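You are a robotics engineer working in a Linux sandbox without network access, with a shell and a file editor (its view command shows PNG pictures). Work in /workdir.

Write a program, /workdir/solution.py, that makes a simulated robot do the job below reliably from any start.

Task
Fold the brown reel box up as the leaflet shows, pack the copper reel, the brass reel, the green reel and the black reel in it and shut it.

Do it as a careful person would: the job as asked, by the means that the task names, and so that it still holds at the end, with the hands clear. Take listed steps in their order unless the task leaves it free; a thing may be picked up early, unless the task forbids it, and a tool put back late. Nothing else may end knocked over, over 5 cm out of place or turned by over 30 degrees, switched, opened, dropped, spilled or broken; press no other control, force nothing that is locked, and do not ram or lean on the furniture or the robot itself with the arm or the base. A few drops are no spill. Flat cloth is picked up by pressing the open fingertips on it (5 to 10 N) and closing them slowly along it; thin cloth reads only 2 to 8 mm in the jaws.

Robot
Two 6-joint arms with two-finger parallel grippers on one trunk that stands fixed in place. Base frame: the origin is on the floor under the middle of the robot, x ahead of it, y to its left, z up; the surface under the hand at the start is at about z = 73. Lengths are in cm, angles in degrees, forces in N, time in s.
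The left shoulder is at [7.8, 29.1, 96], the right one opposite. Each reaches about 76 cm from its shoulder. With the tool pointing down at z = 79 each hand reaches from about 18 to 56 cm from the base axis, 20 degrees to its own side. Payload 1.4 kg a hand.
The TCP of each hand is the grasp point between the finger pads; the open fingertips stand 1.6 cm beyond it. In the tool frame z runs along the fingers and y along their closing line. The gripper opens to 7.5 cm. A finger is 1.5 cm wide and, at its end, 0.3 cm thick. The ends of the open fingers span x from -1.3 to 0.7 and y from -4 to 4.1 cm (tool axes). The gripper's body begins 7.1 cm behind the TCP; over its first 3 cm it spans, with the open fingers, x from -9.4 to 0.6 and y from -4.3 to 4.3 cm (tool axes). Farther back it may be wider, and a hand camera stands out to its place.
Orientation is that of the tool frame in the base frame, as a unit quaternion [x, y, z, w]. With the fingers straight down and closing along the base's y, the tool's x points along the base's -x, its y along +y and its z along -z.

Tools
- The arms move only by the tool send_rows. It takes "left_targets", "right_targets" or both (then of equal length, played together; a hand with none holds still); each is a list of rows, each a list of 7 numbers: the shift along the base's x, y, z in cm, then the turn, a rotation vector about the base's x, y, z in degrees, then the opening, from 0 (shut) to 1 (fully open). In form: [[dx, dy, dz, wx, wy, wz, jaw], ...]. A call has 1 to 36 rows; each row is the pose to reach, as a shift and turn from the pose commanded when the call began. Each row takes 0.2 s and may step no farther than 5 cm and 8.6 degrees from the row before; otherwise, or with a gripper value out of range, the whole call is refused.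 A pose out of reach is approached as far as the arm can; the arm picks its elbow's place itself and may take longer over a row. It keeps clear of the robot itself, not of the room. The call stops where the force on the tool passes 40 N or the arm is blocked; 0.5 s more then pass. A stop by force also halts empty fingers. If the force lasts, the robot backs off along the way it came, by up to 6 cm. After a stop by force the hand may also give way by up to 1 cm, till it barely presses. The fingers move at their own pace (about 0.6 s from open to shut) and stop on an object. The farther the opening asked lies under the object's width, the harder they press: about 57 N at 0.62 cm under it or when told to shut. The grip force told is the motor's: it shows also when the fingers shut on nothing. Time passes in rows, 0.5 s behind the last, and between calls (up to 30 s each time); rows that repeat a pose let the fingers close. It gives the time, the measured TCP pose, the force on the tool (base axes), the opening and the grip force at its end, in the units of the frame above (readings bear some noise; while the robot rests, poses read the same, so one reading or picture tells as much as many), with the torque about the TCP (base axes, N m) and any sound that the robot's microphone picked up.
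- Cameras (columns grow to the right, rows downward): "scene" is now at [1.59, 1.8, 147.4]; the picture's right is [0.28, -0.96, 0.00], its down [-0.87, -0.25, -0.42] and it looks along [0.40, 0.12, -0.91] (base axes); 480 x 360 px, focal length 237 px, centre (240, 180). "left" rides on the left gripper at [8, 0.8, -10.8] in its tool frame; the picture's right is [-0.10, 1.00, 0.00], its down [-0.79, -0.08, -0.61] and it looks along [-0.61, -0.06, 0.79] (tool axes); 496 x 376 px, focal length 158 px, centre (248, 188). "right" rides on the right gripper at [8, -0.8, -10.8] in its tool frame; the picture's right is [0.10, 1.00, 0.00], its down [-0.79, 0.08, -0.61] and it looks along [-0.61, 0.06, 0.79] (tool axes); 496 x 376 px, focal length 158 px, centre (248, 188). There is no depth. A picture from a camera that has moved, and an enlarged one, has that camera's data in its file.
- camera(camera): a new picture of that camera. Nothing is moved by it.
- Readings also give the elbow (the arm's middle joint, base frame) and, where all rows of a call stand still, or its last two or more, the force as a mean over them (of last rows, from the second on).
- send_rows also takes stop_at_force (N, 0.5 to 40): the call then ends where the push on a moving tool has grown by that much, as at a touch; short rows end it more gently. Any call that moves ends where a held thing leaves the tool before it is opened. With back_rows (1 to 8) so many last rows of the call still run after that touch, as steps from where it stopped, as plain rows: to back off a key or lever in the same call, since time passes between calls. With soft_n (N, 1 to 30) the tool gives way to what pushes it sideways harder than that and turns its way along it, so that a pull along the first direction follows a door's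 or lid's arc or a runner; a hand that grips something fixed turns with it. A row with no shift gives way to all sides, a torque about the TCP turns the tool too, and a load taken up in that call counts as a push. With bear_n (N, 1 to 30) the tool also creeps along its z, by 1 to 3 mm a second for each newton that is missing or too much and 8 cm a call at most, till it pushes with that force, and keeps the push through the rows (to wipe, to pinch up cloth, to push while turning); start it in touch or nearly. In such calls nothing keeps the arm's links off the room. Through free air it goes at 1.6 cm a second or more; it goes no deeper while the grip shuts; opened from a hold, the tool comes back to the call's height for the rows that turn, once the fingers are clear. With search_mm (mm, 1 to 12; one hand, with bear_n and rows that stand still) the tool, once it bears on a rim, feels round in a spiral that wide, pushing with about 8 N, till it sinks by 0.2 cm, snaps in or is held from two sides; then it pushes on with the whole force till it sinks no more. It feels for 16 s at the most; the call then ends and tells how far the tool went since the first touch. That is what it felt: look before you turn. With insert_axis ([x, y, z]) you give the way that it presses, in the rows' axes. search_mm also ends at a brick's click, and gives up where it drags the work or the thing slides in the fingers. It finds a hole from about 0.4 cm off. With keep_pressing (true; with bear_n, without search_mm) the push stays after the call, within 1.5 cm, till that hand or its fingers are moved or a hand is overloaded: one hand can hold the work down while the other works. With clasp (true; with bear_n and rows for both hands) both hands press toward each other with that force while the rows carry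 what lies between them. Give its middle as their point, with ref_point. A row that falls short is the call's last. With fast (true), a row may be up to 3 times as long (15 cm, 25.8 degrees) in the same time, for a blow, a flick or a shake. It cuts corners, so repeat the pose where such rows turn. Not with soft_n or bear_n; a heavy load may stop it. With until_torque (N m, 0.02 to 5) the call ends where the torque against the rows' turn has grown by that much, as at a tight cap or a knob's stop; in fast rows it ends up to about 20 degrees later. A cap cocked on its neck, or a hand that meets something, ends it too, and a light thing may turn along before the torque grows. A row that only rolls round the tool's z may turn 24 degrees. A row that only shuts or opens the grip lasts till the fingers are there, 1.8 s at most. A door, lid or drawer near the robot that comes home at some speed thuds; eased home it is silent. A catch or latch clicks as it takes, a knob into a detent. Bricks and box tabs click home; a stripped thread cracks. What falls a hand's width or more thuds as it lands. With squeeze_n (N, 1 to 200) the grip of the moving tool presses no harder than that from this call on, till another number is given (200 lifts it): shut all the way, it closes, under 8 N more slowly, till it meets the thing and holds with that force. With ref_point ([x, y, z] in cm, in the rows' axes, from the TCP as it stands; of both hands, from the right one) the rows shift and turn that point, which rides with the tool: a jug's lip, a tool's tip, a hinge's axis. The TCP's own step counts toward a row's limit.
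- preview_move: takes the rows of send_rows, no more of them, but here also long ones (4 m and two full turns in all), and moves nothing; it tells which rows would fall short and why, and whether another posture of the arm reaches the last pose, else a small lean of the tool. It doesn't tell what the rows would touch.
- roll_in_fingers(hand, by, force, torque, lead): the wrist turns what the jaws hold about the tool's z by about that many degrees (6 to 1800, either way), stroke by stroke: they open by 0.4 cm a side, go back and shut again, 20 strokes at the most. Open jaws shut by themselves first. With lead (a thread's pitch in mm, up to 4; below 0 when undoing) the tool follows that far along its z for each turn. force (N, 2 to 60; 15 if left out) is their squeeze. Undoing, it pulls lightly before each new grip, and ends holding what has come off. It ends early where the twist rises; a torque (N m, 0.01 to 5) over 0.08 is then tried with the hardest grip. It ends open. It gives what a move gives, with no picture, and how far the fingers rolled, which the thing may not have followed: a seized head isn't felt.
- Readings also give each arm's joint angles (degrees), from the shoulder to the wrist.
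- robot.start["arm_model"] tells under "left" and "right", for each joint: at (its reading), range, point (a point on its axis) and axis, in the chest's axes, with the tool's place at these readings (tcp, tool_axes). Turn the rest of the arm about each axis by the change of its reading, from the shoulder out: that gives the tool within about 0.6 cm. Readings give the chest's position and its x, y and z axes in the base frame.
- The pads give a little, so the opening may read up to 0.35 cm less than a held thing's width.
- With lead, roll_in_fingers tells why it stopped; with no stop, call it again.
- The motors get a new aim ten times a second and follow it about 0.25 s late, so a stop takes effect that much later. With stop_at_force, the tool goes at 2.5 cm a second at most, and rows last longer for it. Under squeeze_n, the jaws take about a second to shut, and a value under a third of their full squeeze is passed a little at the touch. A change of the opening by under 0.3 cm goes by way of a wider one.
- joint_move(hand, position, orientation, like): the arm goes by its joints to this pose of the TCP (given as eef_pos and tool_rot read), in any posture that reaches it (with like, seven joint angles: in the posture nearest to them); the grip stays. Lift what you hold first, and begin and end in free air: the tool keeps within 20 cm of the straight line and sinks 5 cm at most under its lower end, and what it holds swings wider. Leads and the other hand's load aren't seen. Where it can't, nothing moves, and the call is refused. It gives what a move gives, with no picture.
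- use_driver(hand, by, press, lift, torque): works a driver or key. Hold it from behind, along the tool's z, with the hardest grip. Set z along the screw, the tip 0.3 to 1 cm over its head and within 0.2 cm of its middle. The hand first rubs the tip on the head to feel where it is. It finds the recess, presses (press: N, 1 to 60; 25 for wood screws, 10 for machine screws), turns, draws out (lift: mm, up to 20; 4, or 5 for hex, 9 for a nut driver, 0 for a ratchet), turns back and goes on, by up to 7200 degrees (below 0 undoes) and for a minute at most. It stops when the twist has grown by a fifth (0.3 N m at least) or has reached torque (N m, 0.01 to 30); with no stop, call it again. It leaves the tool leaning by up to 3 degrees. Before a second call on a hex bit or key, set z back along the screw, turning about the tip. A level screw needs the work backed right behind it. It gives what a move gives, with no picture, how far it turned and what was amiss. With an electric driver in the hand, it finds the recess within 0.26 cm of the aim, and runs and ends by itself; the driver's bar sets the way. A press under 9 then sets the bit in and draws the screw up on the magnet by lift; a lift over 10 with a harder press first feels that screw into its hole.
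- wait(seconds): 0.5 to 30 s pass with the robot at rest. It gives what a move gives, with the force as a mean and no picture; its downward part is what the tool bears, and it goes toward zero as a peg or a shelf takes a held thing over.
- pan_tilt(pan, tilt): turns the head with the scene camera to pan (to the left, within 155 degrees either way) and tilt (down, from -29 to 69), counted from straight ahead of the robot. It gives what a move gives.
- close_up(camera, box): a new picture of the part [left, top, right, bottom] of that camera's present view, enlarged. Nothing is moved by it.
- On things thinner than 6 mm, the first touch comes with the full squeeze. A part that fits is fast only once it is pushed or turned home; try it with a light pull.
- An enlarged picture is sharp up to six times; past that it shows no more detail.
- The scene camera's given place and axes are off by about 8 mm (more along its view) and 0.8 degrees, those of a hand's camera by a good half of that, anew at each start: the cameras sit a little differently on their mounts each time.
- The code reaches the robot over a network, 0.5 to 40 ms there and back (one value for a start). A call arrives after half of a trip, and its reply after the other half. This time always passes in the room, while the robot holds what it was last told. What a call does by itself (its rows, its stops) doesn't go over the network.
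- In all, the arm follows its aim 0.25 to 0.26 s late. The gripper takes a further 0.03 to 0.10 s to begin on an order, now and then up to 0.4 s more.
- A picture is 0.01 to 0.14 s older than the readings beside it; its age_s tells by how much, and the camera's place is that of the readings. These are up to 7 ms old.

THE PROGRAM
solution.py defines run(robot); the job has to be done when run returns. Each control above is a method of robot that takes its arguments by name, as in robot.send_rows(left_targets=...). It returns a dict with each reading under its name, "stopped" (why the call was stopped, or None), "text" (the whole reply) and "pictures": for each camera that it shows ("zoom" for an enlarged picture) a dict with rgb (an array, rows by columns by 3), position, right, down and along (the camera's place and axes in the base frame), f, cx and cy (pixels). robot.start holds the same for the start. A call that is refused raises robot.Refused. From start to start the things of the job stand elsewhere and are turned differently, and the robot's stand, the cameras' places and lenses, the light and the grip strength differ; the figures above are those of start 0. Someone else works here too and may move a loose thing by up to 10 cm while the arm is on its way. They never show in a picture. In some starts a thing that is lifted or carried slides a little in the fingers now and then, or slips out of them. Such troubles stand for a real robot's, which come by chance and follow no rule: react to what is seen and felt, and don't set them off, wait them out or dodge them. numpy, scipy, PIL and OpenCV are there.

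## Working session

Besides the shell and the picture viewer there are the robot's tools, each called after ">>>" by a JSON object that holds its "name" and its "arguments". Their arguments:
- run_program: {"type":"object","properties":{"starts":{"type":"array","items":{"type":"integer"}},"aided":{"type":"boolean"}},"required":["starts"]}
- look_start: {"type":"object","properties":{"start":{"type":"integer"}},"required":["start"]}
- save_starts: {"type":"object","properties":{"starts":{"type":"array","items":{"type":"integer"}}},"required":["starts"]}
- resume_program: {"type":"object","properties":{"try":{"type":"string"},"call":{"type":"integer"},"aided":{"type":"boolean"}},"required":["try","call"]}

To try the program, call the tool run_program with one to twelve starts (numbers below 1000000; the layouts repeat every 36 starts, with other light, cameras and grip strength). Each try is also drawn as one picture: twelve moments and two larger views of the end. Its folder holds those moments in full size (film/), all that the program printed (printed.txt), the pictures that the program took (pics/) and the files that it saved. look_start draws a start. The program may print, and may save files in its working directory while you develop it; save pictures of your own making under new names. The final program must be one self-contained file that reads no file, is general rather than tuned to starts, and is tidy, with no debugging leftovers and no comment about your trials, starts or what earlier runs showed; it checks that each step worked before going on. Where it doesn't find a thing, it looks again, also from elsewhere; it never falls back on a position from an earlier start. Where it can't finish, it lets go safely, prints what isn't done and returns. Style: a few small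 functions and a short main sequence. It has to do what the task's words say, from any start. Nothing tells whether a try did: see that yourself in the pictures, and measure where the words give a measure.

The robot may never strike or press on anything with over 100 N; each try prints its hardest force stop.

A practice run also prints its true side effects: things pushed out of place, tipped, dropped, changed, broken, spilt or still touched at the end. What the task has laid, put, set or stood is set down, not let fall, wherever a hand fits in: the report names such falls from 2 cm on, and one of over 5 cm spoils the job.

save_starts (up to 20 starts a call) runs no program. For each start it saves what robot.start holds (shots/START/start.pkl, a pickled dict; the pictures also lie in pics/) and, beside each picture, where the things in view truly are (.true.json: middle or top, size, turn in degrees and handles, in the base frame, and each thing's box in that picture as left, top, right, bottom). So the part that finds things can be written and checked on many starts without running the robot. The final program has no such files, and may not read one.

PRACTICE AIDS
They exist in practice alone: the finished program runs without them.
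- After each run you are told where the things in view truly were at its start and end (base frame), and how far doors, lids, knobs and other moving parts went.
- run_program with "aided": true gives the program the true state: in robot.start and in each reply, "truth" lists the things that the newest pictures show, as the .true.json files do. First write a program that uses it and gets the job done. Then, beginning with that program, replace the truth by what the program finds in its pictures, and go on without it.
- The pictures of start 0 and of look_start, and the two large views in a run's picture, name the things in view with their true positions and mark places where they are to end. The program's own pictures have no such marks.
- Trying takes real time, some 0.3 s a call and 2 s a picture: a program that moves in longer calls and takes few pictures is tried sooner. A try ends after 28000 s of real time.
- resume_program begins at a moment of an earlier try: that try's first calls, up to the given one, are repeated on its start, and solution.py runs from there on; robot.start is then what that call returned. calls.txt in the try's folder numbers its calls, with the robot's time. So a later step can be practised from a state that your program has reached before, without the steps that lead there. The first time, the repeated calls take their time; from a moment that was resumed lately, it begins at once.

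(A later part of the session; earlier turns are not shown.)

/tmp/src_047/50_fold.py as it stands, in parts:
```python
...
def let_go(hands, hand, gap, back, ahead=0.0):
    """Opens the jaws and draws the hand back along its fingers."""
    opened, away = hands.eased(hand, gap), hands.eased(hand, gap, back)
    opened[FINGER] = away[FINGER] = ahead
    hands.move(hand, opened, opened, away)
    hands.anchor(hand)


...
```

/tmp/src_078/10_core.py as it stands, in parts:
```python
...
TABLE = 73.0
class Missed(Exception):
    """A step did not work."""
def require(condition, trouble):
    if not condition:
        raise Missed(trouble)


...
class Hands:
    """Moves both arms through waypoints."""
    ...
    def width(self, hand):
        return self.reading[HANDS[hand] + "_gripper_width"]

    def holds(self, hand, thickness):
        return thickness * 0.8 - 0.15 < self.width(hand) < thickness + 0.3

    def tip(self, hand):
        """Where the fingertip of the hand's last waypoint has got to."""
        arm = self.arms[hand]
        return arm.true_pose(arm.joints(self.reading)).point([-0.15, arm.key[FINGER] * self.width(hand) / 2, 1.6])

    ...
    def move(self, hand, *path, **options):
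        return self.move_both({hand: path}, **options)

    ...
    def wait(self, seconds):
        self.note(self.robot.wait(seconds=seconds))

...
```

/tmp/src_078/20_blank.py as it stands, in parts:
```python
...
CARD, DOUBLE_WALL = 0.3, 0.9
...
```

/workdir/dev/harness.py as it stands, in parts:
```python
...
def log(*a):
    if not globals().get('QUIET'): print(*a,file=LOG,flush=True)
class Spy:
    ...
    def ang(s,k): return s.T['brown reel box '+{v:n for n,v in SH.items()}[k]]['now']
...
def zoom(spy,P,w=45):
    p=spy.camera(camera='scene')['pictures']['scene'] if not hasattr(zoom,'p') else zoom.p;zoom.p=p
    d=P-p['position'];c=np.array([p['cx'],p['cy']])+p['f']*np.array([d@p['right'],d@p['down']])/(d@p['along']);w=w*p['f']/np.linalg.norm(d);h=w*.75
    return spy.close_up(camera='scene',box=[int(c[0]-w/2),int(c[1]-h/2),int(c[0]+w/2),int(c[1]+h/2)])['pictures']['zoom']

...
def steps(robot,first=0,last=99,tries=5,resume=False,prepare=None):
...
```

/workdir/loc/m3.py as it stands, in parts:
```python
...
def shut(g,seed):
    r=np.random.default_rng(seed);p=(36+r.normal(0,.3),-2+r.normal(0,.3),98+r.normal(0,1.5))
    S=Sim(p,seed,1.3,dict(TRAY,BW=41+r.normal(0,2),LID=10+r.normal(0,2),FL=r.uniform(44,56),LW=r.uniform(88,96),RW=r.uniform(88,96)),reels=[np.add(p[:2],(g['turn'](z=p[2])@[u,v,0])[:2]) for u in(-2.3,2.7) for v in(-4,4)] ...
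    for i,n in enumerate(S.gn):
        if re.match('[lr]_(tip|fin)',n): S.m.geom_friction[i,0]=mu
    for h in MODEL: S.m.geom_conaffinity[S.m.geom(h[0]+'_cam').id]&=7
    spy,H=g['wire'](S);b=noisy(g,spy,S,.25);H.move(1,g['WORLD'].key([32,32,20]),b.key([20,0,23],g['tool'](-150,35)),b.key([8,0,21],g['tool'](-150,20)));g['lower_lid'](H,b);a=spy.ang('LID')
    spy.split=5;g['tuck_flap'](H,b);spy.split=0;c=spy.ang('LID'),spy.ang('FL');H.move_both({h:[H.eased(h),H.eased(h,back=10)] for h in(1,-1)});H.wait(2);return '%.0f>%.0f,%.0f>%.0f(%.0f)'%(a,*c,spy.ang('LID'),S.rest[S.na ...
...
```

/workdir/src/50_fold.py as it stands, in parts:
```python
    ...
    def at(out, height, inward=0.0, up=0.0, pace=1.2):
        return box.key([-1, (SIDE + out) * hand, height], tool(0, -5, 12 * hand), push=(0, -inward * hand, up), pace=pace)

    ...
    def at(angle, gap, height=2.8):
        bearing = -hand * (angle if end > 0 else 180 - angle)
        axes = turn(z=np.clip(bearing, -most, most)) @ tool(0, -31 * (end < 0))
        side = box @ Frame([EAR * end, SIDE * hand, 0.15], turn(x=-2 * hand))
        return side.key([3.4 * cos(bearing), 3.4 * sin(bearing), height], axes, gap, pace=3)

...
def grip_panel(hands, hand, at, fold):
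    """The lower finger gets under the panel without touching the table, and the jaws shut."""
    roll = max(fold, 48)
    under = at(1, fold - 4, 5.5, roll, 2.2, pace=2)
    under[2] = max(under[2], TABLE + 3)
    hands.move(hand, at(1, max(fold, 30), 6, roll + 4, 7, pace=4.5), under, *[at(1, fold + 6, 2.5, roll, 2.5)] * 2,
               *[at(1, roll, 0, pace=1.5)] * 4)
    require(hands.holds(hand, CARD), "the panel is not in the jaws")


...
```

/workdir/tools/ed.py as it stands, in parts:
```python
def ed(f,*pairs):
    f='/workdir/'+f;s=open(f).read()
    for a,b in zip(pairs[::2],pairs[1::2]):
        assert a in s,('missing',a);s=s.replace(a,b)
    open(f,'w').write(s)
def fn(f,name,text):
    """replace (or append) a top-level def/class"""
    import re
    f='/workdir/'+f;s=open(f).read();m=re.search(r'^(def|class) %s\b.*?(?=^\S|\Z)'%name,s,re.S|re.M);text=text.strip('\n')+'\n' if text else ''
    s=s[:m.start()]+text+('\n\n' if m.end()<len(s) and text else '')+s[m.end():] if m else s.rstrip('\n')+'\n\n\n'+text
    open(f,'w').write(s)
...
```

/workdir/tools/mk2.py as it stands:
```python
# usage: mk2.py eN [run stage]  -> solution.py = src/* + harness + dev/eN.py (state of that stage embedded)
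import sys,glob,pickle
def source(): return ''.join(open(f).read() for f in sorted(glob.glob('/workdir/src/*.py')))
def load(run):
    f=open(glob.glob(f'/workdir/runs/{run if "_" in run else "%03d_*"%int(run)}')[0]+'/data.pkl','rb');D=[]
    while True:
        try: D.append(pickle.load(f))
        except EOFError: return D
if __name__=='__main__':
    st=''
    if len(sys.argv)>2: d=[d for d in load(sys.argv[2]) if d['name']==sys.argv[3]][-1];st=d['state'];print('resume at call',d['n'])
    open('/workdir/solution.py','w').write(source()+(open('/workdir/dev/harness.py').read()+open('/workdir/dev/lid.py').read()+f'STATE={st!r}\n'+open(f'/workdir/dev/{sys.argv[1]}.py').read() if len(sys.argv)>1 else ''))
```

View /workdir/pics/m.png

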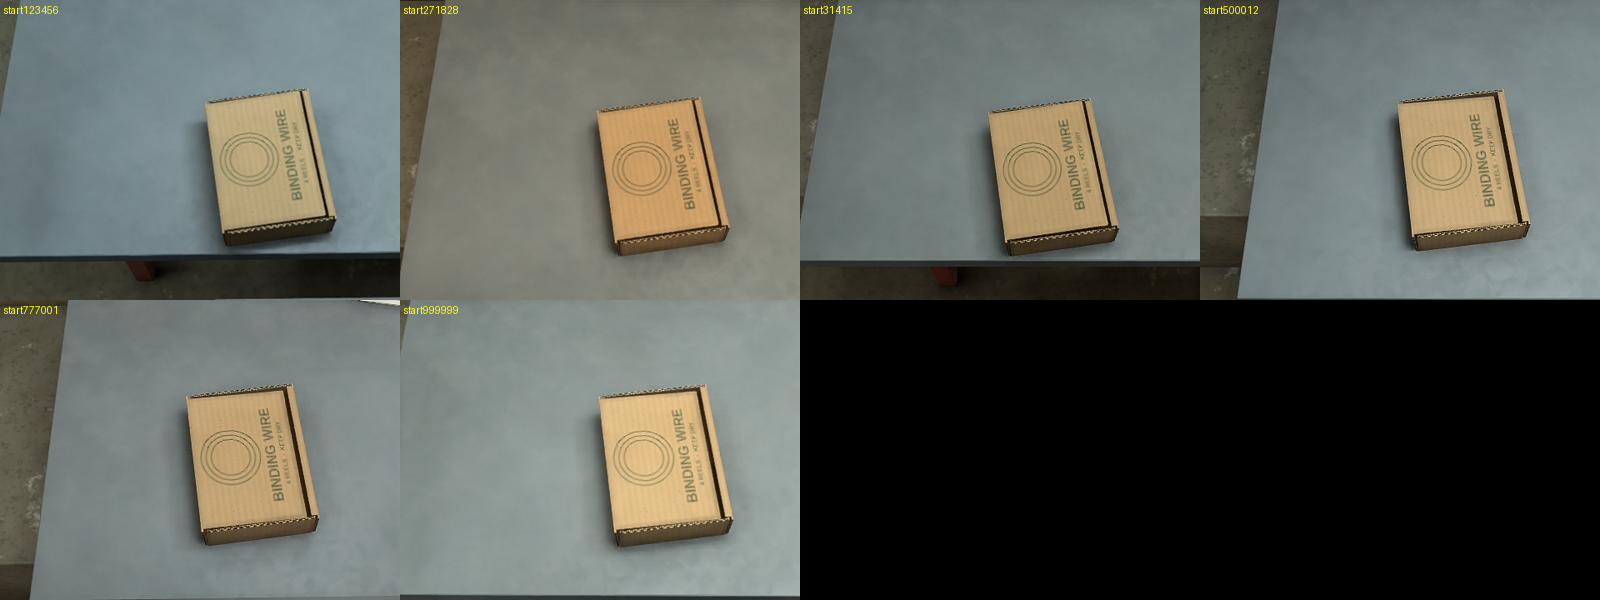

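```bash
cd /workdir && cat > dev/e6.py <<'E'
def run(robot):
    global grip_panel
    g=grip_panel
    def grip_panel(hands,hand,at,fold):
        with suppress(Missed): g(hands,hand,at,fold)
        for i in range(5):
            r=hands.reading;log('      ',r['time_s'],r['left_gripper_width'],r['left_finger_force'],hands.robot.ang('FL'));hands.wait(.5)
        zoom(hands.robot,hands.tip(hand),25)
        raise Missed('x')
    Hands.retreat=lambda s:None
    steps(robot,7,8,tries=1,resume=True)
E
python3 tools/mk2.py e6 080_start31415 7; for f in runs/0[678][05738]_*/log.txt; do grep "start_side" $f | awk -v f=$f 'BEGIN{printf "%s ",substr(f,6,15)} /\/1[0-9]/&&/F(1[2-9]|2[0-9]|3[0-9]) /{match($0,/\|[lr]/);h=substr($0,RSTART+1,1);match($0,/w[0-9.]+\/[0-9]+/);printf "%s:%s ",h,substr($0,RSTART+1,RLENGTH-1)} END{print " calls",NR}'; done | grep -v "calls 0"
```

```text
resume at call 119
065_start39/log l:6.23/14 l:5.91/15 l:5.87/16 l:4.71/13  calls 20
065_start43/log l:6.25/11 r:6.14/13 r:5.96/13 r:6.00/10  calls 18
065_start44/log l:6.10/16 r:6.27/12  calls 10
065_start46/log l:6.09/13 r:6.33/14  calls 10
065_start47/log l:6.03/14 l:5.88/15 r:5.97/14 r:4.77/11  calls 20
065_start49/log l:6.16/14 r:6.29/14  calls 10
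067_start49/log l:6.10/14 l:5.94/15 r:5.83/13  calls 20
067_start50/log l:6.27/11 l:5.94/11 r:5.89/12 r:4.69/15  calls 20
067_start51/log l:5.93/15 r:6.19/14 r:6.10/15  calls 20
067_start53/log l:5.98/11 r:6.09/14  calls 15
067_start54/log l:5.92/15 l:4.70/16 r:4.74/14  calls 20
067_start55/log l:6.09/15 r:5.91/14 r:5.87/16  calls 15
067_start57/log l:6.13/10 r:6.07/16 r:5.82/14  calls 15
067_start74/log l:6.14/15 l:6.03/10 l:5.88/16 r:6.22/14  calls 20
073_start85/log l:6.11/13 l:4.67/13 r:6.30/13  calls 10
073_start92/log l:6.12/10 l:4.76/15 l:6.03/10 l:4.76/11 r:5.97/15 r:5.88/16 r:4.70/13  calls 29
073_start94/log l:6.12/13 l:5.98/13 r:5.97/10  calls 20
073_start95/log l:6.10/16 r:6.10/16 r:5.91/16  calls 15
073_start96/log l:6.07/14 l:5.87/15 r:6.17/14  calls 20
073_start97/log l:6.33/16 l:5.95/16 r:5.87/13  calls 15
073_start98/log l:6.08/14 l:5.87/16 l:4.70/14 r:5.96/16  calls 20
073_start99/log l:6.06/10 r:6.06/11 r:5.78/10 r:4.70/13  calls 15
078_start100/lo l:6.18/15 r:5.92/13  calls 15
078_start102/lo l:5.98/14 r:6.19/14 r:6.00/14  calls 15
078_start103/lo l:6.15/12 r:6.16/14  calls 10
078_start104/lo r:6.04/15  calls 15
078_start105/lo l:6.21/13 r:5.87/13  calls 15
078_start107/lo l:5.98/15 l:4.69/16 r:6.03/15  calls 20
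080_start123456 l:6.46/12 r:6.20/14  calls 10
080_start271828 l:5.92/15 l:4.69/15 r:6.05/11 r:4.68/15  calls 20
080_start31415/ l:6.22/14 r:6.25/14  calls 10
080_start500012 l:6.20/13 l:6.02/16 r:6.09/15 r:4.70/15 r:5.80/12 r:4.61/12 r:4.53/15 r:4.50/12  calls 34
080_start777001 l:6.15/12 l:5.97/14 r:6.12/14 r:4.70/11  calls 20
080_start999999 l:6.12/15 r:6.14/16 r:5.94/13  calls 18
```

>>> {"name": "resume_program", "arguments": {"try": "080_start31415", "call": 119, "aided": true}}

```text
start 31415: the program ran to its end; ended at 268 s after 15 calls; force stops 0; side effects: reel box front is still touched; reel box inner is still touched; reel box flap is still touched; picture: runs/081_start31415/film.png
truly, at the start (base frame, cm): brown reel box middle [43.2, -3.9, 73.1], turned -76.0 degrees; copper reel middle [45.8, -30.4, 74.0], turned -130.0 degrees; brown reel box inside top [43.4, -3.9, 73.3], turned -76.0 degrees; brass reel middle [45.1, 20.3, 74.0], turned -52.0 degrees; green reel middle [57.2, -31.0, 74.0], turned -23.0 degrees; black reel middle [30.9, 22.1, 74.0], turned 6.0 degrees; brown reel box left front ear middle [31.4, 5.2, 73.1], turned to -0.0 degrees (shut 90.0, open 0.0); brown reel box left side middle [40.4, 7.4, 73.1], turned to 0.0 degrees (shut 90.0, open 0.0); brown reel box front wall middle [34.3, -6.1, 73.1], turned to -0.0 degrees (shut 90.0, open 0.0); brown reel box wall top middle [31.5, -6.8, 73.1], turned to -0.0 degrees (shut 90.0, open 0.0); brown reel box inner wall middle [28.7, -7.5, 73.1], turned to -0.0 degrees (shut 90.0, open 0.0); brown reel box left back ear middle [49.3, 9.6, 73.1], turned to 0.0 degrees (shut 90.0, open 0.0); brown reel box back wall middle [52.2, -1.7, 73.1], turned to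 -0.0 degrees (shut 90.0, open 0.0); clamp bar middle [36.5, -67.0, 73.6], turned 0.0 degrees; wire guide middle [43.5, -62.5, 74.8], turned -90.0 degrees; brown reel box right front ear middle [37.1, -17.5, 73.1], turned to -0.0 degrees (shut 90.0, open 0.0)
truly, at the end (base frame, cm): brown reel box middle [31.1, -2.6, 73.2], turned -90.0 degrees; copper reel middle [45.8, -30.4, 74.0], turned -130.0 degrees; brown reel box inside top [31.3, -2.6, 73.4], turned -90.0 degrees; brass reel middle [45.1, 20.3, 74.0], turned -52.0 degrees; green reel middle [57.2, -31.0, 74.0], turned -23.0 degrees; black reel middle [30.9, 22.1, 74.0], turned 6.0 degrees; brown reel box right front ear middle [24.7, -8.8, 75.7], turned to 89.6 degrees (shut 90.0, open 0.0); brown reel box front wall middle [24.4, -2.6, 75.7], turned to 89.5 degrees (shut 90.0, open 0.0); brown reel box inner wall middle [25.0, -2.6, 75.7], turned to 89.5 degrees (shut 90.0, open 0.0); brown reel box wall top middle [24.7, -2.6, 78.2], turned to 91.1 degrees (shut 90.0, open 0.0); brown reel box lid flap middle [50.7, -2.8, 87.1], turned to 45.1 degrees (shut 90.0, open 0.0); brown reel box right side middle [31.0, -11.8, 75.8], turned to 89.8 degrees (shut 90.0, open 0.0); brown reel box left lid wing middle [46.4, 7.9, 81.0], turned to 1.4 degrees (shut 90.0, open 0.0); brown reel box lid middle [46.1, -2.7, 80.8], turned to 3.2 degrees (shut 90.0, open 0.0); brown reel box left front ear middle [24.8, 3.6, 75.7], turned to 89.6 degrees (shut 90.0, open 0.0); brown reel box right back ear middle [37.4, -9.0, 75.8], turned to 88.2 degrees (shut 90.0, open 0.0)
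truly, parts that move: brown reel box left front ear turns from 90 (shut) to 0 (open) degrees: -0 at the start, -14.5 to 141.5 on the way, 89.6 at the end; brown reel box left side turns from 90 (shut) to 0 (open) degrees: 0 at the start, -0.1 to 141.6 on the way, 90 at the end; brown reel box front wall turns from 90 (shut) to 0 (open) degrees: -0 at the start, -0 to 90.3 on the way, 89.5 at the end; brown reel box wall top turns from 90 (shut) to 0 (open) degrees: -0 at the start, -0 to 91.7 on the way, 91.1 at the end; brown reel box inner wall turns from 90 (shut) to 0 (open) degrees: -0 at the start, -0 to 110.2 on the way, 89.5 at the end; brown reel box left back ear turns from 90 (shut) to 0 (open) degrees: 0 at the start, -14.5 to 152.3 on the way, 90.1 at the end; brown reel box back wall turns from 90 (shut) to 0 (open) degrees: -0 at the start, -5.6 to 41.7 on the way, 40.9 at the end; brown reel box right front ear turns from 90 (shut) to 0 (open) degrees: -0 at the start, -33 to 141.7 on the way, 89.6 at the end
```

```bash
cd /workdir && cut -c1-170 runs/081_*/log.txt; ls runs/081_*/pics | tail -2; cp $(ls runs/081_*/pics/*zoom.png | tail -1) pics/m.png
```

```text
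#121 hold_front t=248 box(31.3,-2.7,0.2;-1/1) RS=90 LS=90 RF=90 LF=90 RB=87 LB=88 FW=90 WT=91 IW=89 BW=15 |r F3 w0.84/57 
   see hold_front [1.] err 0.0,0.0,0.2 BW=16/15
#123 raise_back t=253 LB=90 LID=14 LW=4 |l F6 w0.03 
#124 raise_back(w) t=256 
#125 raise_back t=257 BW=41 LW=2 |l e0.3,0.4,0.0 F4 w0.03 
   see raise_back [0.95 0.95] err 0.0,0.1,-0.0 BW=45/41
#127 grip_panel t=263 LID=3 FL=45 |l F4 w0.22/56 
       262.9 0.22 56.5 45.1
#128 grip_panel(w) t=264 
       263.9 0.22 57.1 45.1
#129 grip_panel(w) t=265 
       264.9 0.22 57.1 45.1
#130 grip_panel(w) t=266 
       265.9 0.22 57.7 45.1
#131 grip_panel(w) t=267 
       266.9 0.22 56.9 45.1
#132 grip_panel(w) t=268 
!!! MISSED raise the back wall and fold the flap x
164_zoom.json
164_zoom.png
```

View /workdir/pics/m.png

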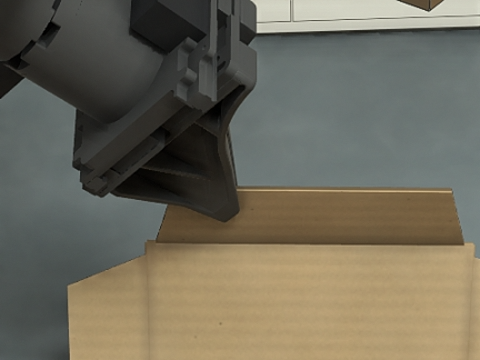

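```bash
cd /workdir && cat > /tmp/e.py <<'E'
from ed import *
ed('src/50_fold.py',"*[at(1, roll, 0, pace=1.5)] * 4)","at(1, roll - 12, 2.5, roll, pace=1.5), *[at(1, roll, 0)] * 3)")
E
PYTHONPATH=tools python3 /tmp/e.py; python3 tools/mk2.py e1 080_start31415 7
```

```text
resume at call 119
```

```bash
cd /workdir && cat > /tmp/e.py <<'E'
from ed import *
ed('src/50_fold.py',"at(1, roll - 12, 2.5, roll, pace=1.5), *[at(1, roll, 0)] * 3)","at(1, roll, 2.5, pace=1.5), *[at(1, roll, 0)] * 3)")
E
PYTHONPATH=tools python3 /tmp/e.py; python3 tools/mk2.py e1 080_start31415 7; cat > dev/e6.py <<'E'
def run(robot):
    global grip_panel
    g=grip_panel
    def grip_panel(hands,hand,at,fold):
        for variant in range(8):
            if variant%2==0:
                with suppress(Missed): g(hands,hand,at,fold)
            else:
                roll=48;under = at(1, fold - 4, 5.5, roll, 2.2, pace=2)
                hands.move(hand, at(1, max(fold, 30), 6, roll + 4, 7, pace=4.5), under, *[at(1, fold + 6, 2.5, roll, 2.5)] * 2,*[at(1, roll, 0, pace=1.5)] * 2)
            for i in range(4):
                if hands.width(hand)>.3: hands.wait(.5)
            hands.move(hand,at(1,-10,0,20),at(1,-15,0,10),at(1,10,0,20));hands.let_go(hand,5,6)
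        raise Missed('x')
    Hands.retreat=lambda s:None
    steps(robot,7,8,tries=1,resume=True)
E
```

```text
resume at call 119
```

>>> {"name": "resume_program", "arguments": {"try": "080_start31415", "call": 119, "aided": true}}

```text
start 31415: the program ran to its end; ended at 284 s after 16 calls; force stops 0; side effects: none; picture: runs/082_start31415/film.png
truly, at the start (base frame, cm): brown reel box middle [43.2, -3.9, 73.1], turned -76.0 degrees; copper reel middle [45.8, -30.4, 74.0], turned -130.0 degrees; brown reel box inside top [43.4, -3.9, 73.3], turned -76.0 degrees; brass reel middle [45.1, 20.3, 74.0], turned -52.0 degrees; green reel middle [57.2, -31.0, 74.0], turned -23.0 degrees; black reel middle [30.9, 22.1, 74.0], turned 6.0 degrees; brown reel box left front ear middle [31.4, 5.2, 73.1], turned to -0.0 degrees (shut 90.0, open 0.0); brown reel box left side middle [40.4, 7.4, 73.1], turned to 0.0 degrees (shut 90.0, open 0.0); brown reel box front wall middle [34.3, -6.1, 73.1], turned to -0.0 degrees (shut 90.0, open 0.0); brown reel box wall top middle [31.5, -6.8, 73.1], turned to -0.0 degrees (shut 90.0, open 0.0); brown reel box inner wall middle [28.7, -7.5, 73.1], turned to -0.0 degrees (shut 90.0, open 0.0); brown reel box left back ear middle [49.3, 9.6, 73.1], turned to 0.0 degrees (shut 90.0, open 0.0); brown reel box back wall middle [52.2, -1.7, 73.1], turned to -0.0 degrees (shut 90.0, open 0.0); clamp bar middle [36.5, -67.0, 73.6], turned 0.0 degrees; wire guide middle [43.5, -62.5, 74.8], turned -90.0 degrees; brown reel box right front ear middle [37.1, -17.5, 73.1], turned to -0.0 degrees (shut 90.0, open 0.0)
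truly, at the end (base frame, cm): brown reel box middle [31.0, -2.6, 73.1], turned -90.0 degrees; copper reel middle [45.8, -30.4, 74.0], turned -130.0 degrees; brown reel box inside top [31.2, -2.6, 73.3], turned -90.0 degrees; brass reel middle [45.1, 20.3, 74.0], turned -52.0 degrees; green reel middle [57.2, -31.0, 74.0], turned -23.0 degrees; black reel middle [30.9, 22.1, 74.0], turned 6.0 degrees; brown reel box right side middle [31.0, -11.8, 75.7], turned to 89.8 degrees (shut 90.0, open 0.0); brown reel box right lid wing middle [46.5, -13.2, 80.6], turned to 0.4 degrees (shut 90.0, open 0.0); brown reel box right back ear middle [37.4, -8.9, 75.7], turned to 88.3 degrees (shut 90.0, open 0.0); brown reel box left side middle [31.1, 6.6, 75.7], turned to 89.9 degrees (shut 90.0, open 0.0); brown reel box left lid wing middle [46.6, 8.0, 80.6], turned to 1.4 degrees (shut 90.0, open 0.0); brown reel box wall top middle [24.7, -2.6, 78.3], turned to 89.7 degrees (shut 90.0, open 0.0); brown reel box front wall middle [24.4, -2.6, 75.7], turned to 89.4 degrees (shut 90.0, open 0.0); brown reel box left back ear middle [37.4, 3.7, 75.7], turned to 88.8 degrees (shut 90.0, open 0.0); brown reel box back wall middle [39.7, -2.6, 74.8], turned to 39.8 degrees (shut 90.0, open 0.0); brown reel box lid middle [46.3, -2.6, 80.4], turned to 0.1 degrees (shut 90.0, open 0.0)
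truly, parts that move: brown reel box left front ear turns from 90 (shut) to 0 (open) degrees: -0 at the start, -0 to -0 on the way, -0 at the end; brown reel box left side turns from 90 (shut) to 0 (open) degrees: 0 at the start, 0 to 90 on the way, 89.9 at the end; brown reel box front wall turns from 90 (shut) to 0 (open) degrees: -0 at the start, -0 to 90.3 on the way, 89.4 at the end; brown reel box wall top turns from 90 (shut) to 0 (open) degrees: -0 at the start, -0 to 91.7 on the way, 89.7 at the end; brown reel box inner wall turns from 90 (shut) to 0 (open) degrees: -0 at the start, -0 to 89.5 on the way, 89.5 at the end; brown reel box left back ear turns from 90 (shut) to 0 (open) degrees: 0 at the start, 0 to 90.1 on the way, 88.8 at the end; brown reel box back wall turns from 90 (shut) to 0 (open) degrees: -0 at the start, -0 to 41.3 on the way, 39.8 at the end; brown reel box right front ear turns from 90 (shut) to 0 (open) degrees: -0 at the start, -0 to -0 on the way, -0 at the end
False ['7:the panel is not in the jaws']
```

```bash
cd /workdir && cut -c1-170 runs/082_*/log.txt | grep "grip_panel\|fold_\|=="
```

```text
#127 grip_panel t=268 LID=4 FL=33 |l F3 w0.69/6 
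```

```bash
cd /workdir && python3 tools/mk2.py e6 080_start31415 7
```

```text
resume at call 119
```

>>> {"name": "resume_program", "arguments": {"try": "080_start31415", "call": 119, "aided": true}}

```text
start 31415: the program ran to its end; ended at 315 s after 34 calls; force stops 0; side effects: reel box front is still touched; reel box inner is still touched; picture: runs/083_start31415/film.png
truly, at the start (base frame, cm): brown reel box middle [43.2, -3.9, 73.1], turned -76.0 degrees; copper reel middle [45.8, -30.4, 74.0], turned -130.0 degrees; brown reel box inside top [43.4, -3.9, 73.3], turned -76.0 degrees; brass reel middle [45.1, 20.3, 74.0], turned -52.0 degrees; green reel middle [57.2, -31.0, 74.0], turned -23.0 degrees; black reel middle [30.9, 22.1, 74.0], turned 6.0 degrees; brown reel box left front ear middle [31.4, 5.2, 73.1], turned to -0.0 degrees (shut 90.0, open 0.0); brown reel box left side middle [40.4, 7.4, 73.1], turned to 0.0 degrees (shut 90.0, open 0.0); brown reel box front wall middle [34.3, -6.1, 73.1], turned to -0.0 degrees (shut 90.0, open 0.0); brown reel box wall top middle [31.5, -6.8, 73.1], turned to -0.0 degrees (shut 90.0, open 0.0); brown reel box inner wall middle [28.7, -7.5, 73.1], turned to -0.0 degrees (shut 90.0, open 0.0); brown reel box left back ear middle [49.3, 9.6, 73.1], turned to 0.0 degrees (shut 90.0, open 0.0); brown reel box back wall middle [52.2, -1.7, 73.1], turned to -0.0 degrees (shut 90.0, open 0.0); clamp bar middle [36.5, -67.0, 73.6], turned 0.0 degrees; wire guide middle [43.5, -62.5, 74.8], turned -90.0 degrees; brown reel box right front ear middle [37.1, -17.5, 73.1], turned to -0.0 degrees (shut 90.0, open 0.0)
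truly, at the end (base frame, cm): brown reel box middle [31.5, -2.6, 73.5], turned -90.0 degrees; copper reel middle [45.8, -30.4, 74.0], turned -130.0 degrees; brown reel box inside top [31.7, -2.7, 73.7], turned -90.0 degrees; brass reel middle [45.1, 20.3, 74.0], turned -52.0 degrees; green reel middle [57.2, -31.0, 74.0], turned -23.0 degrees; black reel middle [30.9, 22.1, 74.0], turned 6.0 degrees; brown reel box front wall middle [24.8, -2.7, 75.9], turned to 89.5 degrees (shut 90.0, open 0.0); brown reel box wall top middle [25.0, -2.7, 78.4], turned to 90.8 degrees (shut 90.0, open 0.0); brown reel box left lid wing middle [47.9, 7.7, 80.2], turned to 1.3 degrees (shut 90.0, open 0.0); brown reel box lid flap middle [54.2, -3.0, 84.7], turned to 16.7 degrees (shut 90.0, open 0.0); brown reel box right side middle [31.4, -11.9, 75.9], turned to 89.7 degrees (shut 90.0, open 0.0); brown reel box lid middle [47.6, -2.9, 79.8], turned to -1.7 degrees (shut 90.0, open 0.0); brown reel box right back ear middle [37.8, -9.0, 76.1], turned to 88.2 degrees (shut 90.0, open 0.0); brown reel box left side middle [31.5, 6.5, 76.3], turned to 89.9 degrees (shut 90.0, open 0.0); brown reel box left back ear middle [37.8, 3.6, 76.4], turned to 88.7 degrees (shut 90.0, open 0.0); brown reel box back wall middle [40.3, -2.7, 75.1], turned to 32.3 degrees (shut 90.0, open 0.0)
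truly, parts that move: brown reel box left front ear turns from 90 (shut) to 0 (open) degrees: -0 at the start, -0 to -0 on the way, -0 at the end; brown reel box left side turns from 90 (shut) to 0 (open) degrees: 0 at the start, 0 to 90 on the way, 89.9 at the end; brown reel box front wall turns from 90 (shut) to 0 (open) degrees: -0 at the start, -0 to 90.3 on the way, 89.5 at the end; brown reel box wall top turns from 90 (shut) to 0 (open) degrees: -0 at the start, -0 to 91.7 on the way, 90.8 at the end; brown reel box inner wall turns from 90 (shut) to 0 (open) degrees: -0 at the start, -0 to 89.8 on the way, 89.8 at the end; brown reel box left back ear turns from 90 (shut) to 0 (open) degrees: 0 at the start, 0 to 90.1 on the way, 88.7 at the end; brown reel box back wall turns from 90 (shut) to 0 (open) degrees: -0 at the start, -0 to 40.8 on the way, 32.3 at the end; brown reel box right front ear turns from 90 (shut) to 0 (open) degrees: -0 at the start, -0 to -0 on the way, -0 at the end
```

```bash
cd /workdir && cut -c1-170 runs/082_*/log.txt | head -8; cut -c1-170 runs/083_*/log.txt | tail -n +5
```

```text
#121 hold_front t=248 box(31.3,-2.6,0.1;-1/1) RS=90 LS=90 RB=87 LB=88 FW=90 WT=91 IW=89 BW=15 |r F3 w0.84/57 
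   see hold_front [0.99] err -0.0,-0.0,0.2 BW=15/15
#123 raise_back t=253 RB=90 LB=90 LID=15 LW=4 |l F4 w0.03 
#124 raise_back(w) t=256 
#125 raise_back t=258 RB=88 BW=41 LID=0 LW=2 |l e0.3,0.4,0.1 F1 w0.03 
   see raise_back [0.95 0.95] err -0.0,0.0,-0.2 BW=45/41
#127 grip_panel t=268 LID=4 FL=33 |l F3 w0.69/6 
!!! MISSED raise the back wall and fold the flap the panel is not in the jaws
#125 raise_back t=257 RB=88 BW=41 LID=0 LW=2 |l e0.2,0.5,0.1 F4 w0.03 
   see raise_back [0.96 0.95] err -0.0,0.1,-0.1 BW=45/41
#127 grip_panel t=268 box(31.0,-2.6,0.1;0/0) LID=4 FL=32 |l F3 w0.73/7 
#128 grip_panel(w) t=269 
#129 grip_panel(w) t=270 
#130 grip_panel(w) t=271 
#131 grip_panel(w) t=272 
#132 grip_panel t=274 box(32.6,-2.4,1.0;0/6) BW=36 LID=2 FL=30 |l e-1.9,0.1,-1.0 F5 w0.34/55 !!ik l [16, 74, 27, 58, 32, -35] 23/0.5 
#133 grip_panel t=276 box(32.5,-2.5,0.8;0/4) BW=38 LID=0 FL=17 |l e0.4,0.2,0.5 F7 w5.00 !!ik l [13, 68, 27, 67, 36, -47] 20/0.4 
#135 grip_panel t=280 BW=33 LID=-1 |l e-0.6,-0.0,-0.9 F4 w0.00 !!ik l [14, 67, 27, 68, 38, -51] 16/0.3 
#136 grip_panel t=282 box(32.2,-2.6,0.7;0/4) |l e0.1,-0.1,0.6 F3 w0.00 !!ik l [16, 74, 27, 58, 32, -35] 23/0.5 
#137 grip_panel t=284 |l e0.7,0.3,-0.8 F2 w5.02 !!ik l [13, 68, 27, 67, 36, -47] 20/0.4 
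#139 grip_panel t=289 |l e-1.0,0.0,-1.2 F2 w0.00 !!ik l [14, 67, 27, 68, 38, -51] 16/0.3 
#140 grip_panel t=291 box(31.9,-2.6,0.6;0/3) |l e0.5,-0.1,0.5 F5 w0.00 !!ik l [16, 74, 27, 58, 32, -35] 23/0.5 
#141 grip_panel t=293 |l e0.4,0.3,-0.3 F2 w5.05 !!ik l [13, 68, 27, 67, 36, -47] 20/0.4 
#143 grip_panel t=297 |l e-1.2,0.1,-1.4 F2 w0.03 !!ik l [14, 67, 27, 68, 38, -51] 16/0.3 
#144 grip_panel t=299 |l e0.5,-0.1,0.1 F5 w0.03 !!ik l [16, 74, 27, 58, 32, -35] 23/0.5 
#145 grip_panel t=301 |l e0.3,0.1,-1.0 F1 w4.99 !!ik l [13, 68, 27, 67, 36, -47] 20/0.4 
#147 grip_panel t=306 box(31.6,-2.6,0.5;0/2) |l e-0.9,0.1,-1.1 F3 w0.00 !!ik l [14, 67, 27, 68, 38, -51] 16/0.3 
#148 grip_panel t=308 |l e-0.2,0.1,-1.4 F2 w0.00 !!ik l [16, 74, 27, 58, 32, -35] 23/0.5 
#149 grip_panel t=310 |l e0.7,0.3,-0.7 F2 w5.05 !!ik l [13, 68, 27, 67, 36, -47] 20/0.4 
#151 grip_panel t=314 |l e-1.3,0.3,-2.0 F5 w0.02 >>stopped in row 13 (left hand): the arm was blocked; the commanded pose is now the measured one !!ik l [14, 67, 27, 68, 
!!! MISSED raise the back wall and fold the flap stopped in row 13 (left hand): the arm was blocked; the commanded pose is now the measured one
```

```bash
cd /workdir && cat > /tmp/e.py <<'E'
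from ed import *
fn('src/50_fold.py','grip_panel','''def grip_panel(hands, hand, at, fold):
    """The lower finger gets under the panel without touching the table, and the jaws shut."""
    roll = max(fold, 46)
    under = at(1, fold - 4, 5.5, roll, 2.2, pace=2)
    under[2] = max(under[2], TABLE + 3)
    hands.move(hand, at(1, max(fold, 30), 6, roll + 6, 7, pace=4.5), under, *[at(1, fold + 6, 2.5, roll, 2.4)] * 2,
               *[at(1, roll - 10, 0, roll, 2.4)] * 2)
    require(hands.holds(hand, CARD), "the panel is not in the jaws")
''')
E
PYTHONPATH=tools python3 /tmp/e.py; python3 tools/mk2.py e1 080_start31415 7
```

```text
resume at call 119
```

>>> {"name": "resume_program", "arguments": {"try": "080_start31415", "call": 119, "aided": true}}

```text
start 31415: the program ran to its end; ended at 311 s after 31 calls; force stops 0; side effects: reel box front is still touched; reel box inner is still touched; picture: runs/084_start31415/film.png
truly, at the start (base frame, cm): brown reel box middle [43.2, -3.9, 73.1], turned -76.0 degrees; copper reel middle [45.8, -30.4, 74.0], turned -130.0 degrees; brown reel box inside top [43.4, -3.9, 73.3], turned -76.0 degrees; brass reel middle [45.1, 20.3, 74.0], turned -52.0 degrees; green reel middle [57.2, -31.0, 74.0], turned -23.0 degrees; black reel middle [30.9, 22.1, 74.0], turned 6.0 degrees; brown reel box left front ear middle [31.4, 5.2, 73.1], turned to -0.0 degrees (shut 90.0, open 0.0); brown reel box left side middle [40.4, 7.4, 73.1], turned to 0.0 degrees (shut 90.0, open 0.0); brown reel box front wall middle [34.3, -6.1, 73.1], turned to -0.0 degrees (shut 90.0, open 0.0); brown reel box wall top middle [31.5, -6.8, 73.1], turned to -0.0 degrees (shut 90.0, open 0.0); brown reel box inner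 wall middle [28.7, -7.5, 73.1], turned to -0.0 degrees (shut 90.0, open 0.0); brown reel box left back ear middle [49.3, 9.6, 73.1], turned to 0.0 degrees (shut 90.0, open 0.0); brown reel box back wall middle [52.2, -1.7, 73.1], turned to -0.0 degrees (shut 90.0, open 0.0); clamp bar middle [36.5, -67.0, 73.6], turned 0.0 degrees; wire guide middle [43.5, -62.5, 74.8], turned -90.0 degrees; brown reel box right front ear middle [37.1, -17.5, 73.1], turned to -0.0 degrees (shut 90.0, open 0.0)
truly, at the end (base frame, cm): brown reel box middle [31.5, -2.5, 73.2], turned -87.0 degrees; copper reel middle [45.8, -30.4, 74.0], turned -130.0 degrees; brown reel box inside top [31.7, -2.5, 73.3], turned -87.0 degrees; brass reel middle [45.1, 20.3, 74.0], turned -52.0 degrees; green reel middle [57.2, -31.0, 74.0], turned -23.0 degrees; black reel middle [30.9, 22.1, 74.0], turned 6.0 degrees; brown reel box front wall middle [24.8, -2.9, 75.7], turned to 89.6 degrees (shut 90.0, open 0.0); brown reel box wall top middle [25.2, -2.9, 78.3], turned to 89.7 degrees (shut 90.0, open 0.0); brown reel box left side middle [31.0, 6.6, 75.7], turned to 89.8 degrees (shut 90.0, open 0.0); brown reel box left back ear middle [37.5, 4.1, 75.7], turned to 88.5 degrees (shut 90.0, open 0.0); brown reel box right side middle [32.0, -11.7, 75.7], turned to 89.7 degrees (shut 90.0, open 0.0); brown reel box back wall middle [40.6, -2.1, 73.8], turned to 14.2 degrees (shut 90.0, open 0.0); brown reel box right back ear middle [38.2, -8.5, 75.7], turned to 88.0 degrees (shut 90.0, open 0.0); brown reel box left lid wing middle [48.4, 6.9, 77.8], turned to 95.0 degrees (shut 90.0, open 0.0); brown reel box lid middle [49.1, -1.6, 75.9], turned to -0.3 degrees (shut 90.0, open 0.0); brown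 reel box right lid wing middle [49.3, -10.1, 77.8], turned to 96.9 degrees (shut 90.0, open 0.0)
truly, parts that move: brown reel box left front ear turns from 90 (shut) to 0 (open) degrees: -0 at the start, -0 to -0 on the way, -0 at the end; brown reel box left side turns from 90 (shut) to 0 (open) degrees: 0 at the start, 0 to 90 on the way, 89.8 at the end; brown reel box front wall turns from 90 (shut) to 0 (open) degrees: -0 at the start, -0 to 90.3 on the way, 89.6 at the end; brown reel box wall top turns from 90 (shut) to 0 (open) degrees: -0 at the start, -0 to 91.7 on the way, 89.7 at the end; brown reel box inner wall turns from 90 (shut) to 0 (open) degrees: -0 at the start, -0 to 90.9 on the way, 90.9 at the end; brown reel box left back ear turns from 90 (shut) to 0 (open) degrees: 0 at the start, 0 to 90.1 on the way, 88.5 at the end; brown reel box back wall turns from 90 (shut) to 0 (open) degrees: -0 at the start, -0 to 40.8 on the way, 14.2 at the end; brown reel box right front ear turns from 90 (shut) to 0 (open) degrees: -0 at the start, -0 to -0 on the way, -0 at the end
True []
```

```bash
cd /workdir && cut -c1-170 runs/084_*/log.txt | grep "grip_panel\|fold_\|=="; python3 tools/mk2.py e1 073_start95 7
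```

```text
#127 grip_panel t=262 BW=37 LID=3 FL=47 |l F4 w0.19/57 
#128 fold_flap t=264 BW=16 LID=1 FL=101 |l F2 w0.19/57 
#129 fold_flap t=266 box(31.0,-2.6,0.1;0/0) BW=25 FL=50 |l e-0.1,0.1,-0.5 F2 w5.01 
== 8 (call 129) RS=90 LS=90 RB=88 LB=89 FW=90 WT=91 IW=90 BW=25 LID=-0 LW=1 FL=50
#132 grip_panel t=272 BW=23 LID=-1 LW=45 |l F2 w0.19/57 
#133 fold_wing t=275 BW=6 LID=-12 LW=123 |l e-1.0,1.0,-1.0 F6 w0.19/57 
#134 fold_wing t=277 box(30.9,-2.9,0.1;-2/0) BW=-0 LID=0 LW=168 |l e-0.5,1.0,0.1 F11 w2.98 
#135 fold_wing(w) t=280 
#136 fold_wing t=283 LB=89 BW=15 |l F1 w7.28 
   see fold_wing [0.99 0.99 0.8 ] err 0.0,0.1,-0.3 BW=14/15 FL=54/50 LW=95/168
== 9 (call 137) RS=90 LS=90 RB=88 LB=89 FW=90 WT=91 IW=89 BW=15 LID=-0 LW=168 FL=50
#145 grip_panel t=300 RW=44 |r F3 w0.22/58 
#146 fold_wing t=303 BW=4 LID=-8 RW=123 |r e0.2,0.6,0.8 F8 w0.20/56 
#147 fold_wing t=305 box(31.4,-2.6,0.0;3/0) BW=-0 LID=0 RW=171 |r e-0.3,-0.4,0.1 F12 w2.89 
#148 fold_wing(w) t=308 
#149 fold_wing t=311 BW=14 |r F1 w7.35 
   see fold_wing [1.   0.81 0.81] err 0.0,0.1,-0.0 BW=13/14 FL=56/50 RW=98/171
== 10 (call 150) RS=90 LS=90 RB=88 LB=88 FW=90 WT=90 IW=91 BW=14 LID=-0 LW=95 FL=50 RW=171
resume at call 123
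```

>>> {"name": "resume_program", "arguments": {"try": "073_start95", "call": 123, "aided": true}}

```text
start 95: the program ran to its end; ended at 320 s after 31 calls; force stops 0; side effects: reel box front is still touched; reel box inner is still touched; picture: runs/085_start95/film.png
truly, at the start (base frame, cm): brown reel box middle [43.2, -3.9, 73.1], turned -76.0 degrees; copper reel middle [45.8, -30.4, 74.0], turned -130.0 degrees; brown reel box inside top [43.4, -3.9, 73.3], turned -76.0 degrees; brass reel middle [45.1, 20.3, 74.0], turned -52.0 degrees; green reel middle [57.2, -31.0, 74.0], turned -23.0 degrees; black reel middle [30.9, 22.1, 74.0], turned 6.0 degrees; brown reel box left front ear middle [31.4, 5.2, 73.1], turned to -0.0 degrees (shut 90.0, open 0.0); brown reel box left side middle [40.4, 7.4, 73.1], turned to 0.0 degrees (shut 90.0, open 0.0); brown reel box front wall middle [34.3, -6.1, 73.1], turned to -0.0 degrees (shut 90.0, open 0.0); brown reel box wall top middle [31.5, -6.8, 73.1], turned to -0.0 degrees (shut 90.0, open 0.0); brown reel box inner wall middle [28.7, -7.5, 73.1], turned to -0.0 degrees (shut 90.0, open 0.0); brown reel box left back ear middle [49.3, 9.6, 73.1], turned to 0.0 degrees (shut 90.0, open 0.0); clamp bar middle [36.5, -67.0, 73.6], turned 0.0 degrees; wire guide middle [43.5, -62.5, 74.8], turned -90.0 degrees; wire guide middle [43.5, -68.0, 74.8], turned -90.0 degrees; brown reel box back wall middle [52.2, -1.7, 73.1], turned to -0.0 degrees (shut 90.0, open 0.0)
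truly, at the end (base frame, cm): brown reel box middle [31.4, -2.2, 73.2], turned -87.0 degrees; copper reel middle [45.8, -30.4, 74.0], turned -130.0 degrees; brown reel box inside top [31.6, -2.2, 73.3], turned -87.0 degrees; brass reel middle [45.1, 20.3, 74.0], turned -52.0 degrees; green reel middle [57.2, -31.0, 74.0], turned -23.0 degrees; black reel middle [30.9, 22.1, 74.0], turned 6.0 degrees; brown reel box front wall middle [24.8, -2.5, 75.7], turned to 89.7 degrees (shut 90.0, open 0.0); brown reel box inner wall middle [25.4, -2.5, 75.9], turned to 100.8 degrees (shut 90.0, open 0.0); brown reel box wall top middle [25.1, -2.5, 78.3], turned to 79.7 degrees (shut 90.0, open 0.0); brown reel box left side middle [31.0, 6.9, 75.7], turned to 89.8 degrees (shut 90.0, open 0.0); brown reel box left back ear middle [37.5, 4.4, 75.7], turned to 88.7 degrees (shut 90.0, open 0.0); brown reel box right side middle [31.9, -11.4, 75.7], turned to 89.8 degrees (shut 90.0, open 0.0); brown reel box back wall middle [40.6, -1.8, 73.8], turned to 14.3 degrees (shut 90.0, open 0.0); brown reel box right back ear middle [38.1, -8.2, 75.7], turned to 88.0 degrees (shut 90.0, open 0.0); brown reel box lid middle [49.0, -1.3, 75.9], turned to -0.2 degrees (shut 90.0, open 0.0); brown reel box left lid wing middle [48.4, 7.3, 77.8], turned to 91.7 degrees (shut 90.0, open 0.0)
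truly, parts that move: brown reel box left front ear turns from 90 (shut) to 0 (open) degrees: -0 at the start, -0 to -0 on the way, -0 at the end; brown reel box left side turns from 90 (shut) to 0 (open) degrees: 0 at the start, 0 to 89.9 on the way, 89.8 at the end; brown reel box front wall turns from 90 (shut) to 0 (open) degrees: -0 at the start, -0 to 90.3 on the way, 89.7 at the end; brown reel box wall top turns from 90 (shut) to 0 (open) degrees: -0 at the start, -0 to 81.4 on the way, 79.7 at the end; brown reel box inner wall turns from 90 (shut) to 0 (open) degrees: -0 at the start, -0 to 100.8 on the way, 100.8 at the end; brown reel box left back ear turns from 90 (shut) to 0 (open) degrees: 0 at the start, 0 to 90.1 on the way, 88.7 at the end; brown reel box back wall turns from 90 (shut) to 0 (open) degrees: -0 at the start, -0 to 40.7 on the way, 14.3 at the end; brown reel box right side turns from 90 (shut) to 0 (open) degrees: 89.9 at the start, 89.8 to 89.9 on the way, 89.8 at the end
True []
```

```bash
cd /workdir && cut -c1-170 runs/085_*/log.txt | grep "grip_panel\|fold_\|=="
```

```text
#131 grip_panel t=271 box(31.3,-2.3,0.0;0/0) BW=36 LID=3 FL=49 |l F1 w0.21/57 
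#132 fold_flap t=272 BW=15 LID=1 FL=102 |l F1 w0.21/57 
#133 fold_flap t=274 BW=23 FL=51 |l e-0.2,0.1,-0.5 F5 w4.98 
== 8 (call 133) RS=90 LS=90 RB=88 LB=89 FW=90 WT=81 IW=100 BW=23 LID=0 LW=1 FL=51
#136 grip_panel t=280 BW=20 LID=-2 LW=44 |l F2 w0.22/57 
#137 fold_wing t=283 box(31.4,-2.3,0.2;0/2) BW=6 LID=-13 LW=123 |l e-1.1,1.1,-1.3 F6 w0.22/57 
#138 fold_wing t=285 box(31.2,-2.6,0.1;-3/0) BW=-0 LID=0 LW=163 |l e-0.3,1.4,0.1 F13 w2.96 
#139 fold_wing(w) t=288 
#140 fold_wing t=292 BW=14 |l F2 w7.51 
   see fold_wing [0.99 0.99 0.8 ] err 0.0,0.0,0.2 BW=14/14 FL=54/50 LW=92/163
== 9 (call 141) RS=90 LS=90 RB=88 LB=89 FW=90 WT=81 IW=100 BW=14 LID=-0 LW=163 FL=50
#149 grip_panel t=308 IW=101 RW=44 |r F2 w0.21/57 
#150 fold_wing t=311 BW=5 LID=-9 RW=123 |r e0.0,0.4,0.6 F7 w0.22/56 
#151 fold_wing t=313 box(31.3,-2.3,0.1;2/0) BW=-0 LID=0 RW=171 |r e-0.5,-0.5,0.0 F12 w2.97 
#152 fold_wing(w) t=316 
#153 fold_wing t=320 BW=14 |r F2 w7.52 
   see fold_wing [0.99 0.8  0.8 ] err 0.1,0.2,-0.4 BW=13/14 FL=56/50 RW=98/171
== 10 (call 154) RS=90 LS=90 RB=88 LB=89 FW=90 WT=80 IW=101 BW=14 LID=-0 LW=92 FL=50 RW=171
```

```bash
cd /workdir && ls && python3 tools/mk2.py && wc -l solution.py && cat tools/mk2.py
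```

```text
dev
exp
loc
mc.py
pics
runs
shots
sim.py
solution.py
src
start0
tools
1227 solution.py
# usage: mk2.py eN [run stage]  -> solution.py = src/* + harness + dev/eN.py (state of that stage embedded)
import sys,glob,pickle
def source(): return ''.join(open(f).read() for f in sorted(glob.glob('/workdir/src/*.py')))
def load(run):
    f=open(glob.glob(f'/workdir/runs/{run if "_" in run else "%03d_*"%int(run)}')[0]+'/data.pkl','rb');D=[]
    while True:
        try: D.append(pickle.load(f))
        except EOFError: return D
if __name__=='__main__':
    st=''
    if len(sys.argv)>2: d=[d for d in load(sys.argv[2]) if d['name']==sys.argv[3]][-1];st=d['state'];print('resume at call',d['n'])
    open('/workdir/solution.py','w').write(source()+(open('/workdir/dev/harness.py').read()+open('/workdir/dev/lid.py').read()+f'STATE={st!r}\n'+open(f'/workdir/dev/{sys.argv[1]}.py').read() if len(sys.argv)>1 else ''))
```

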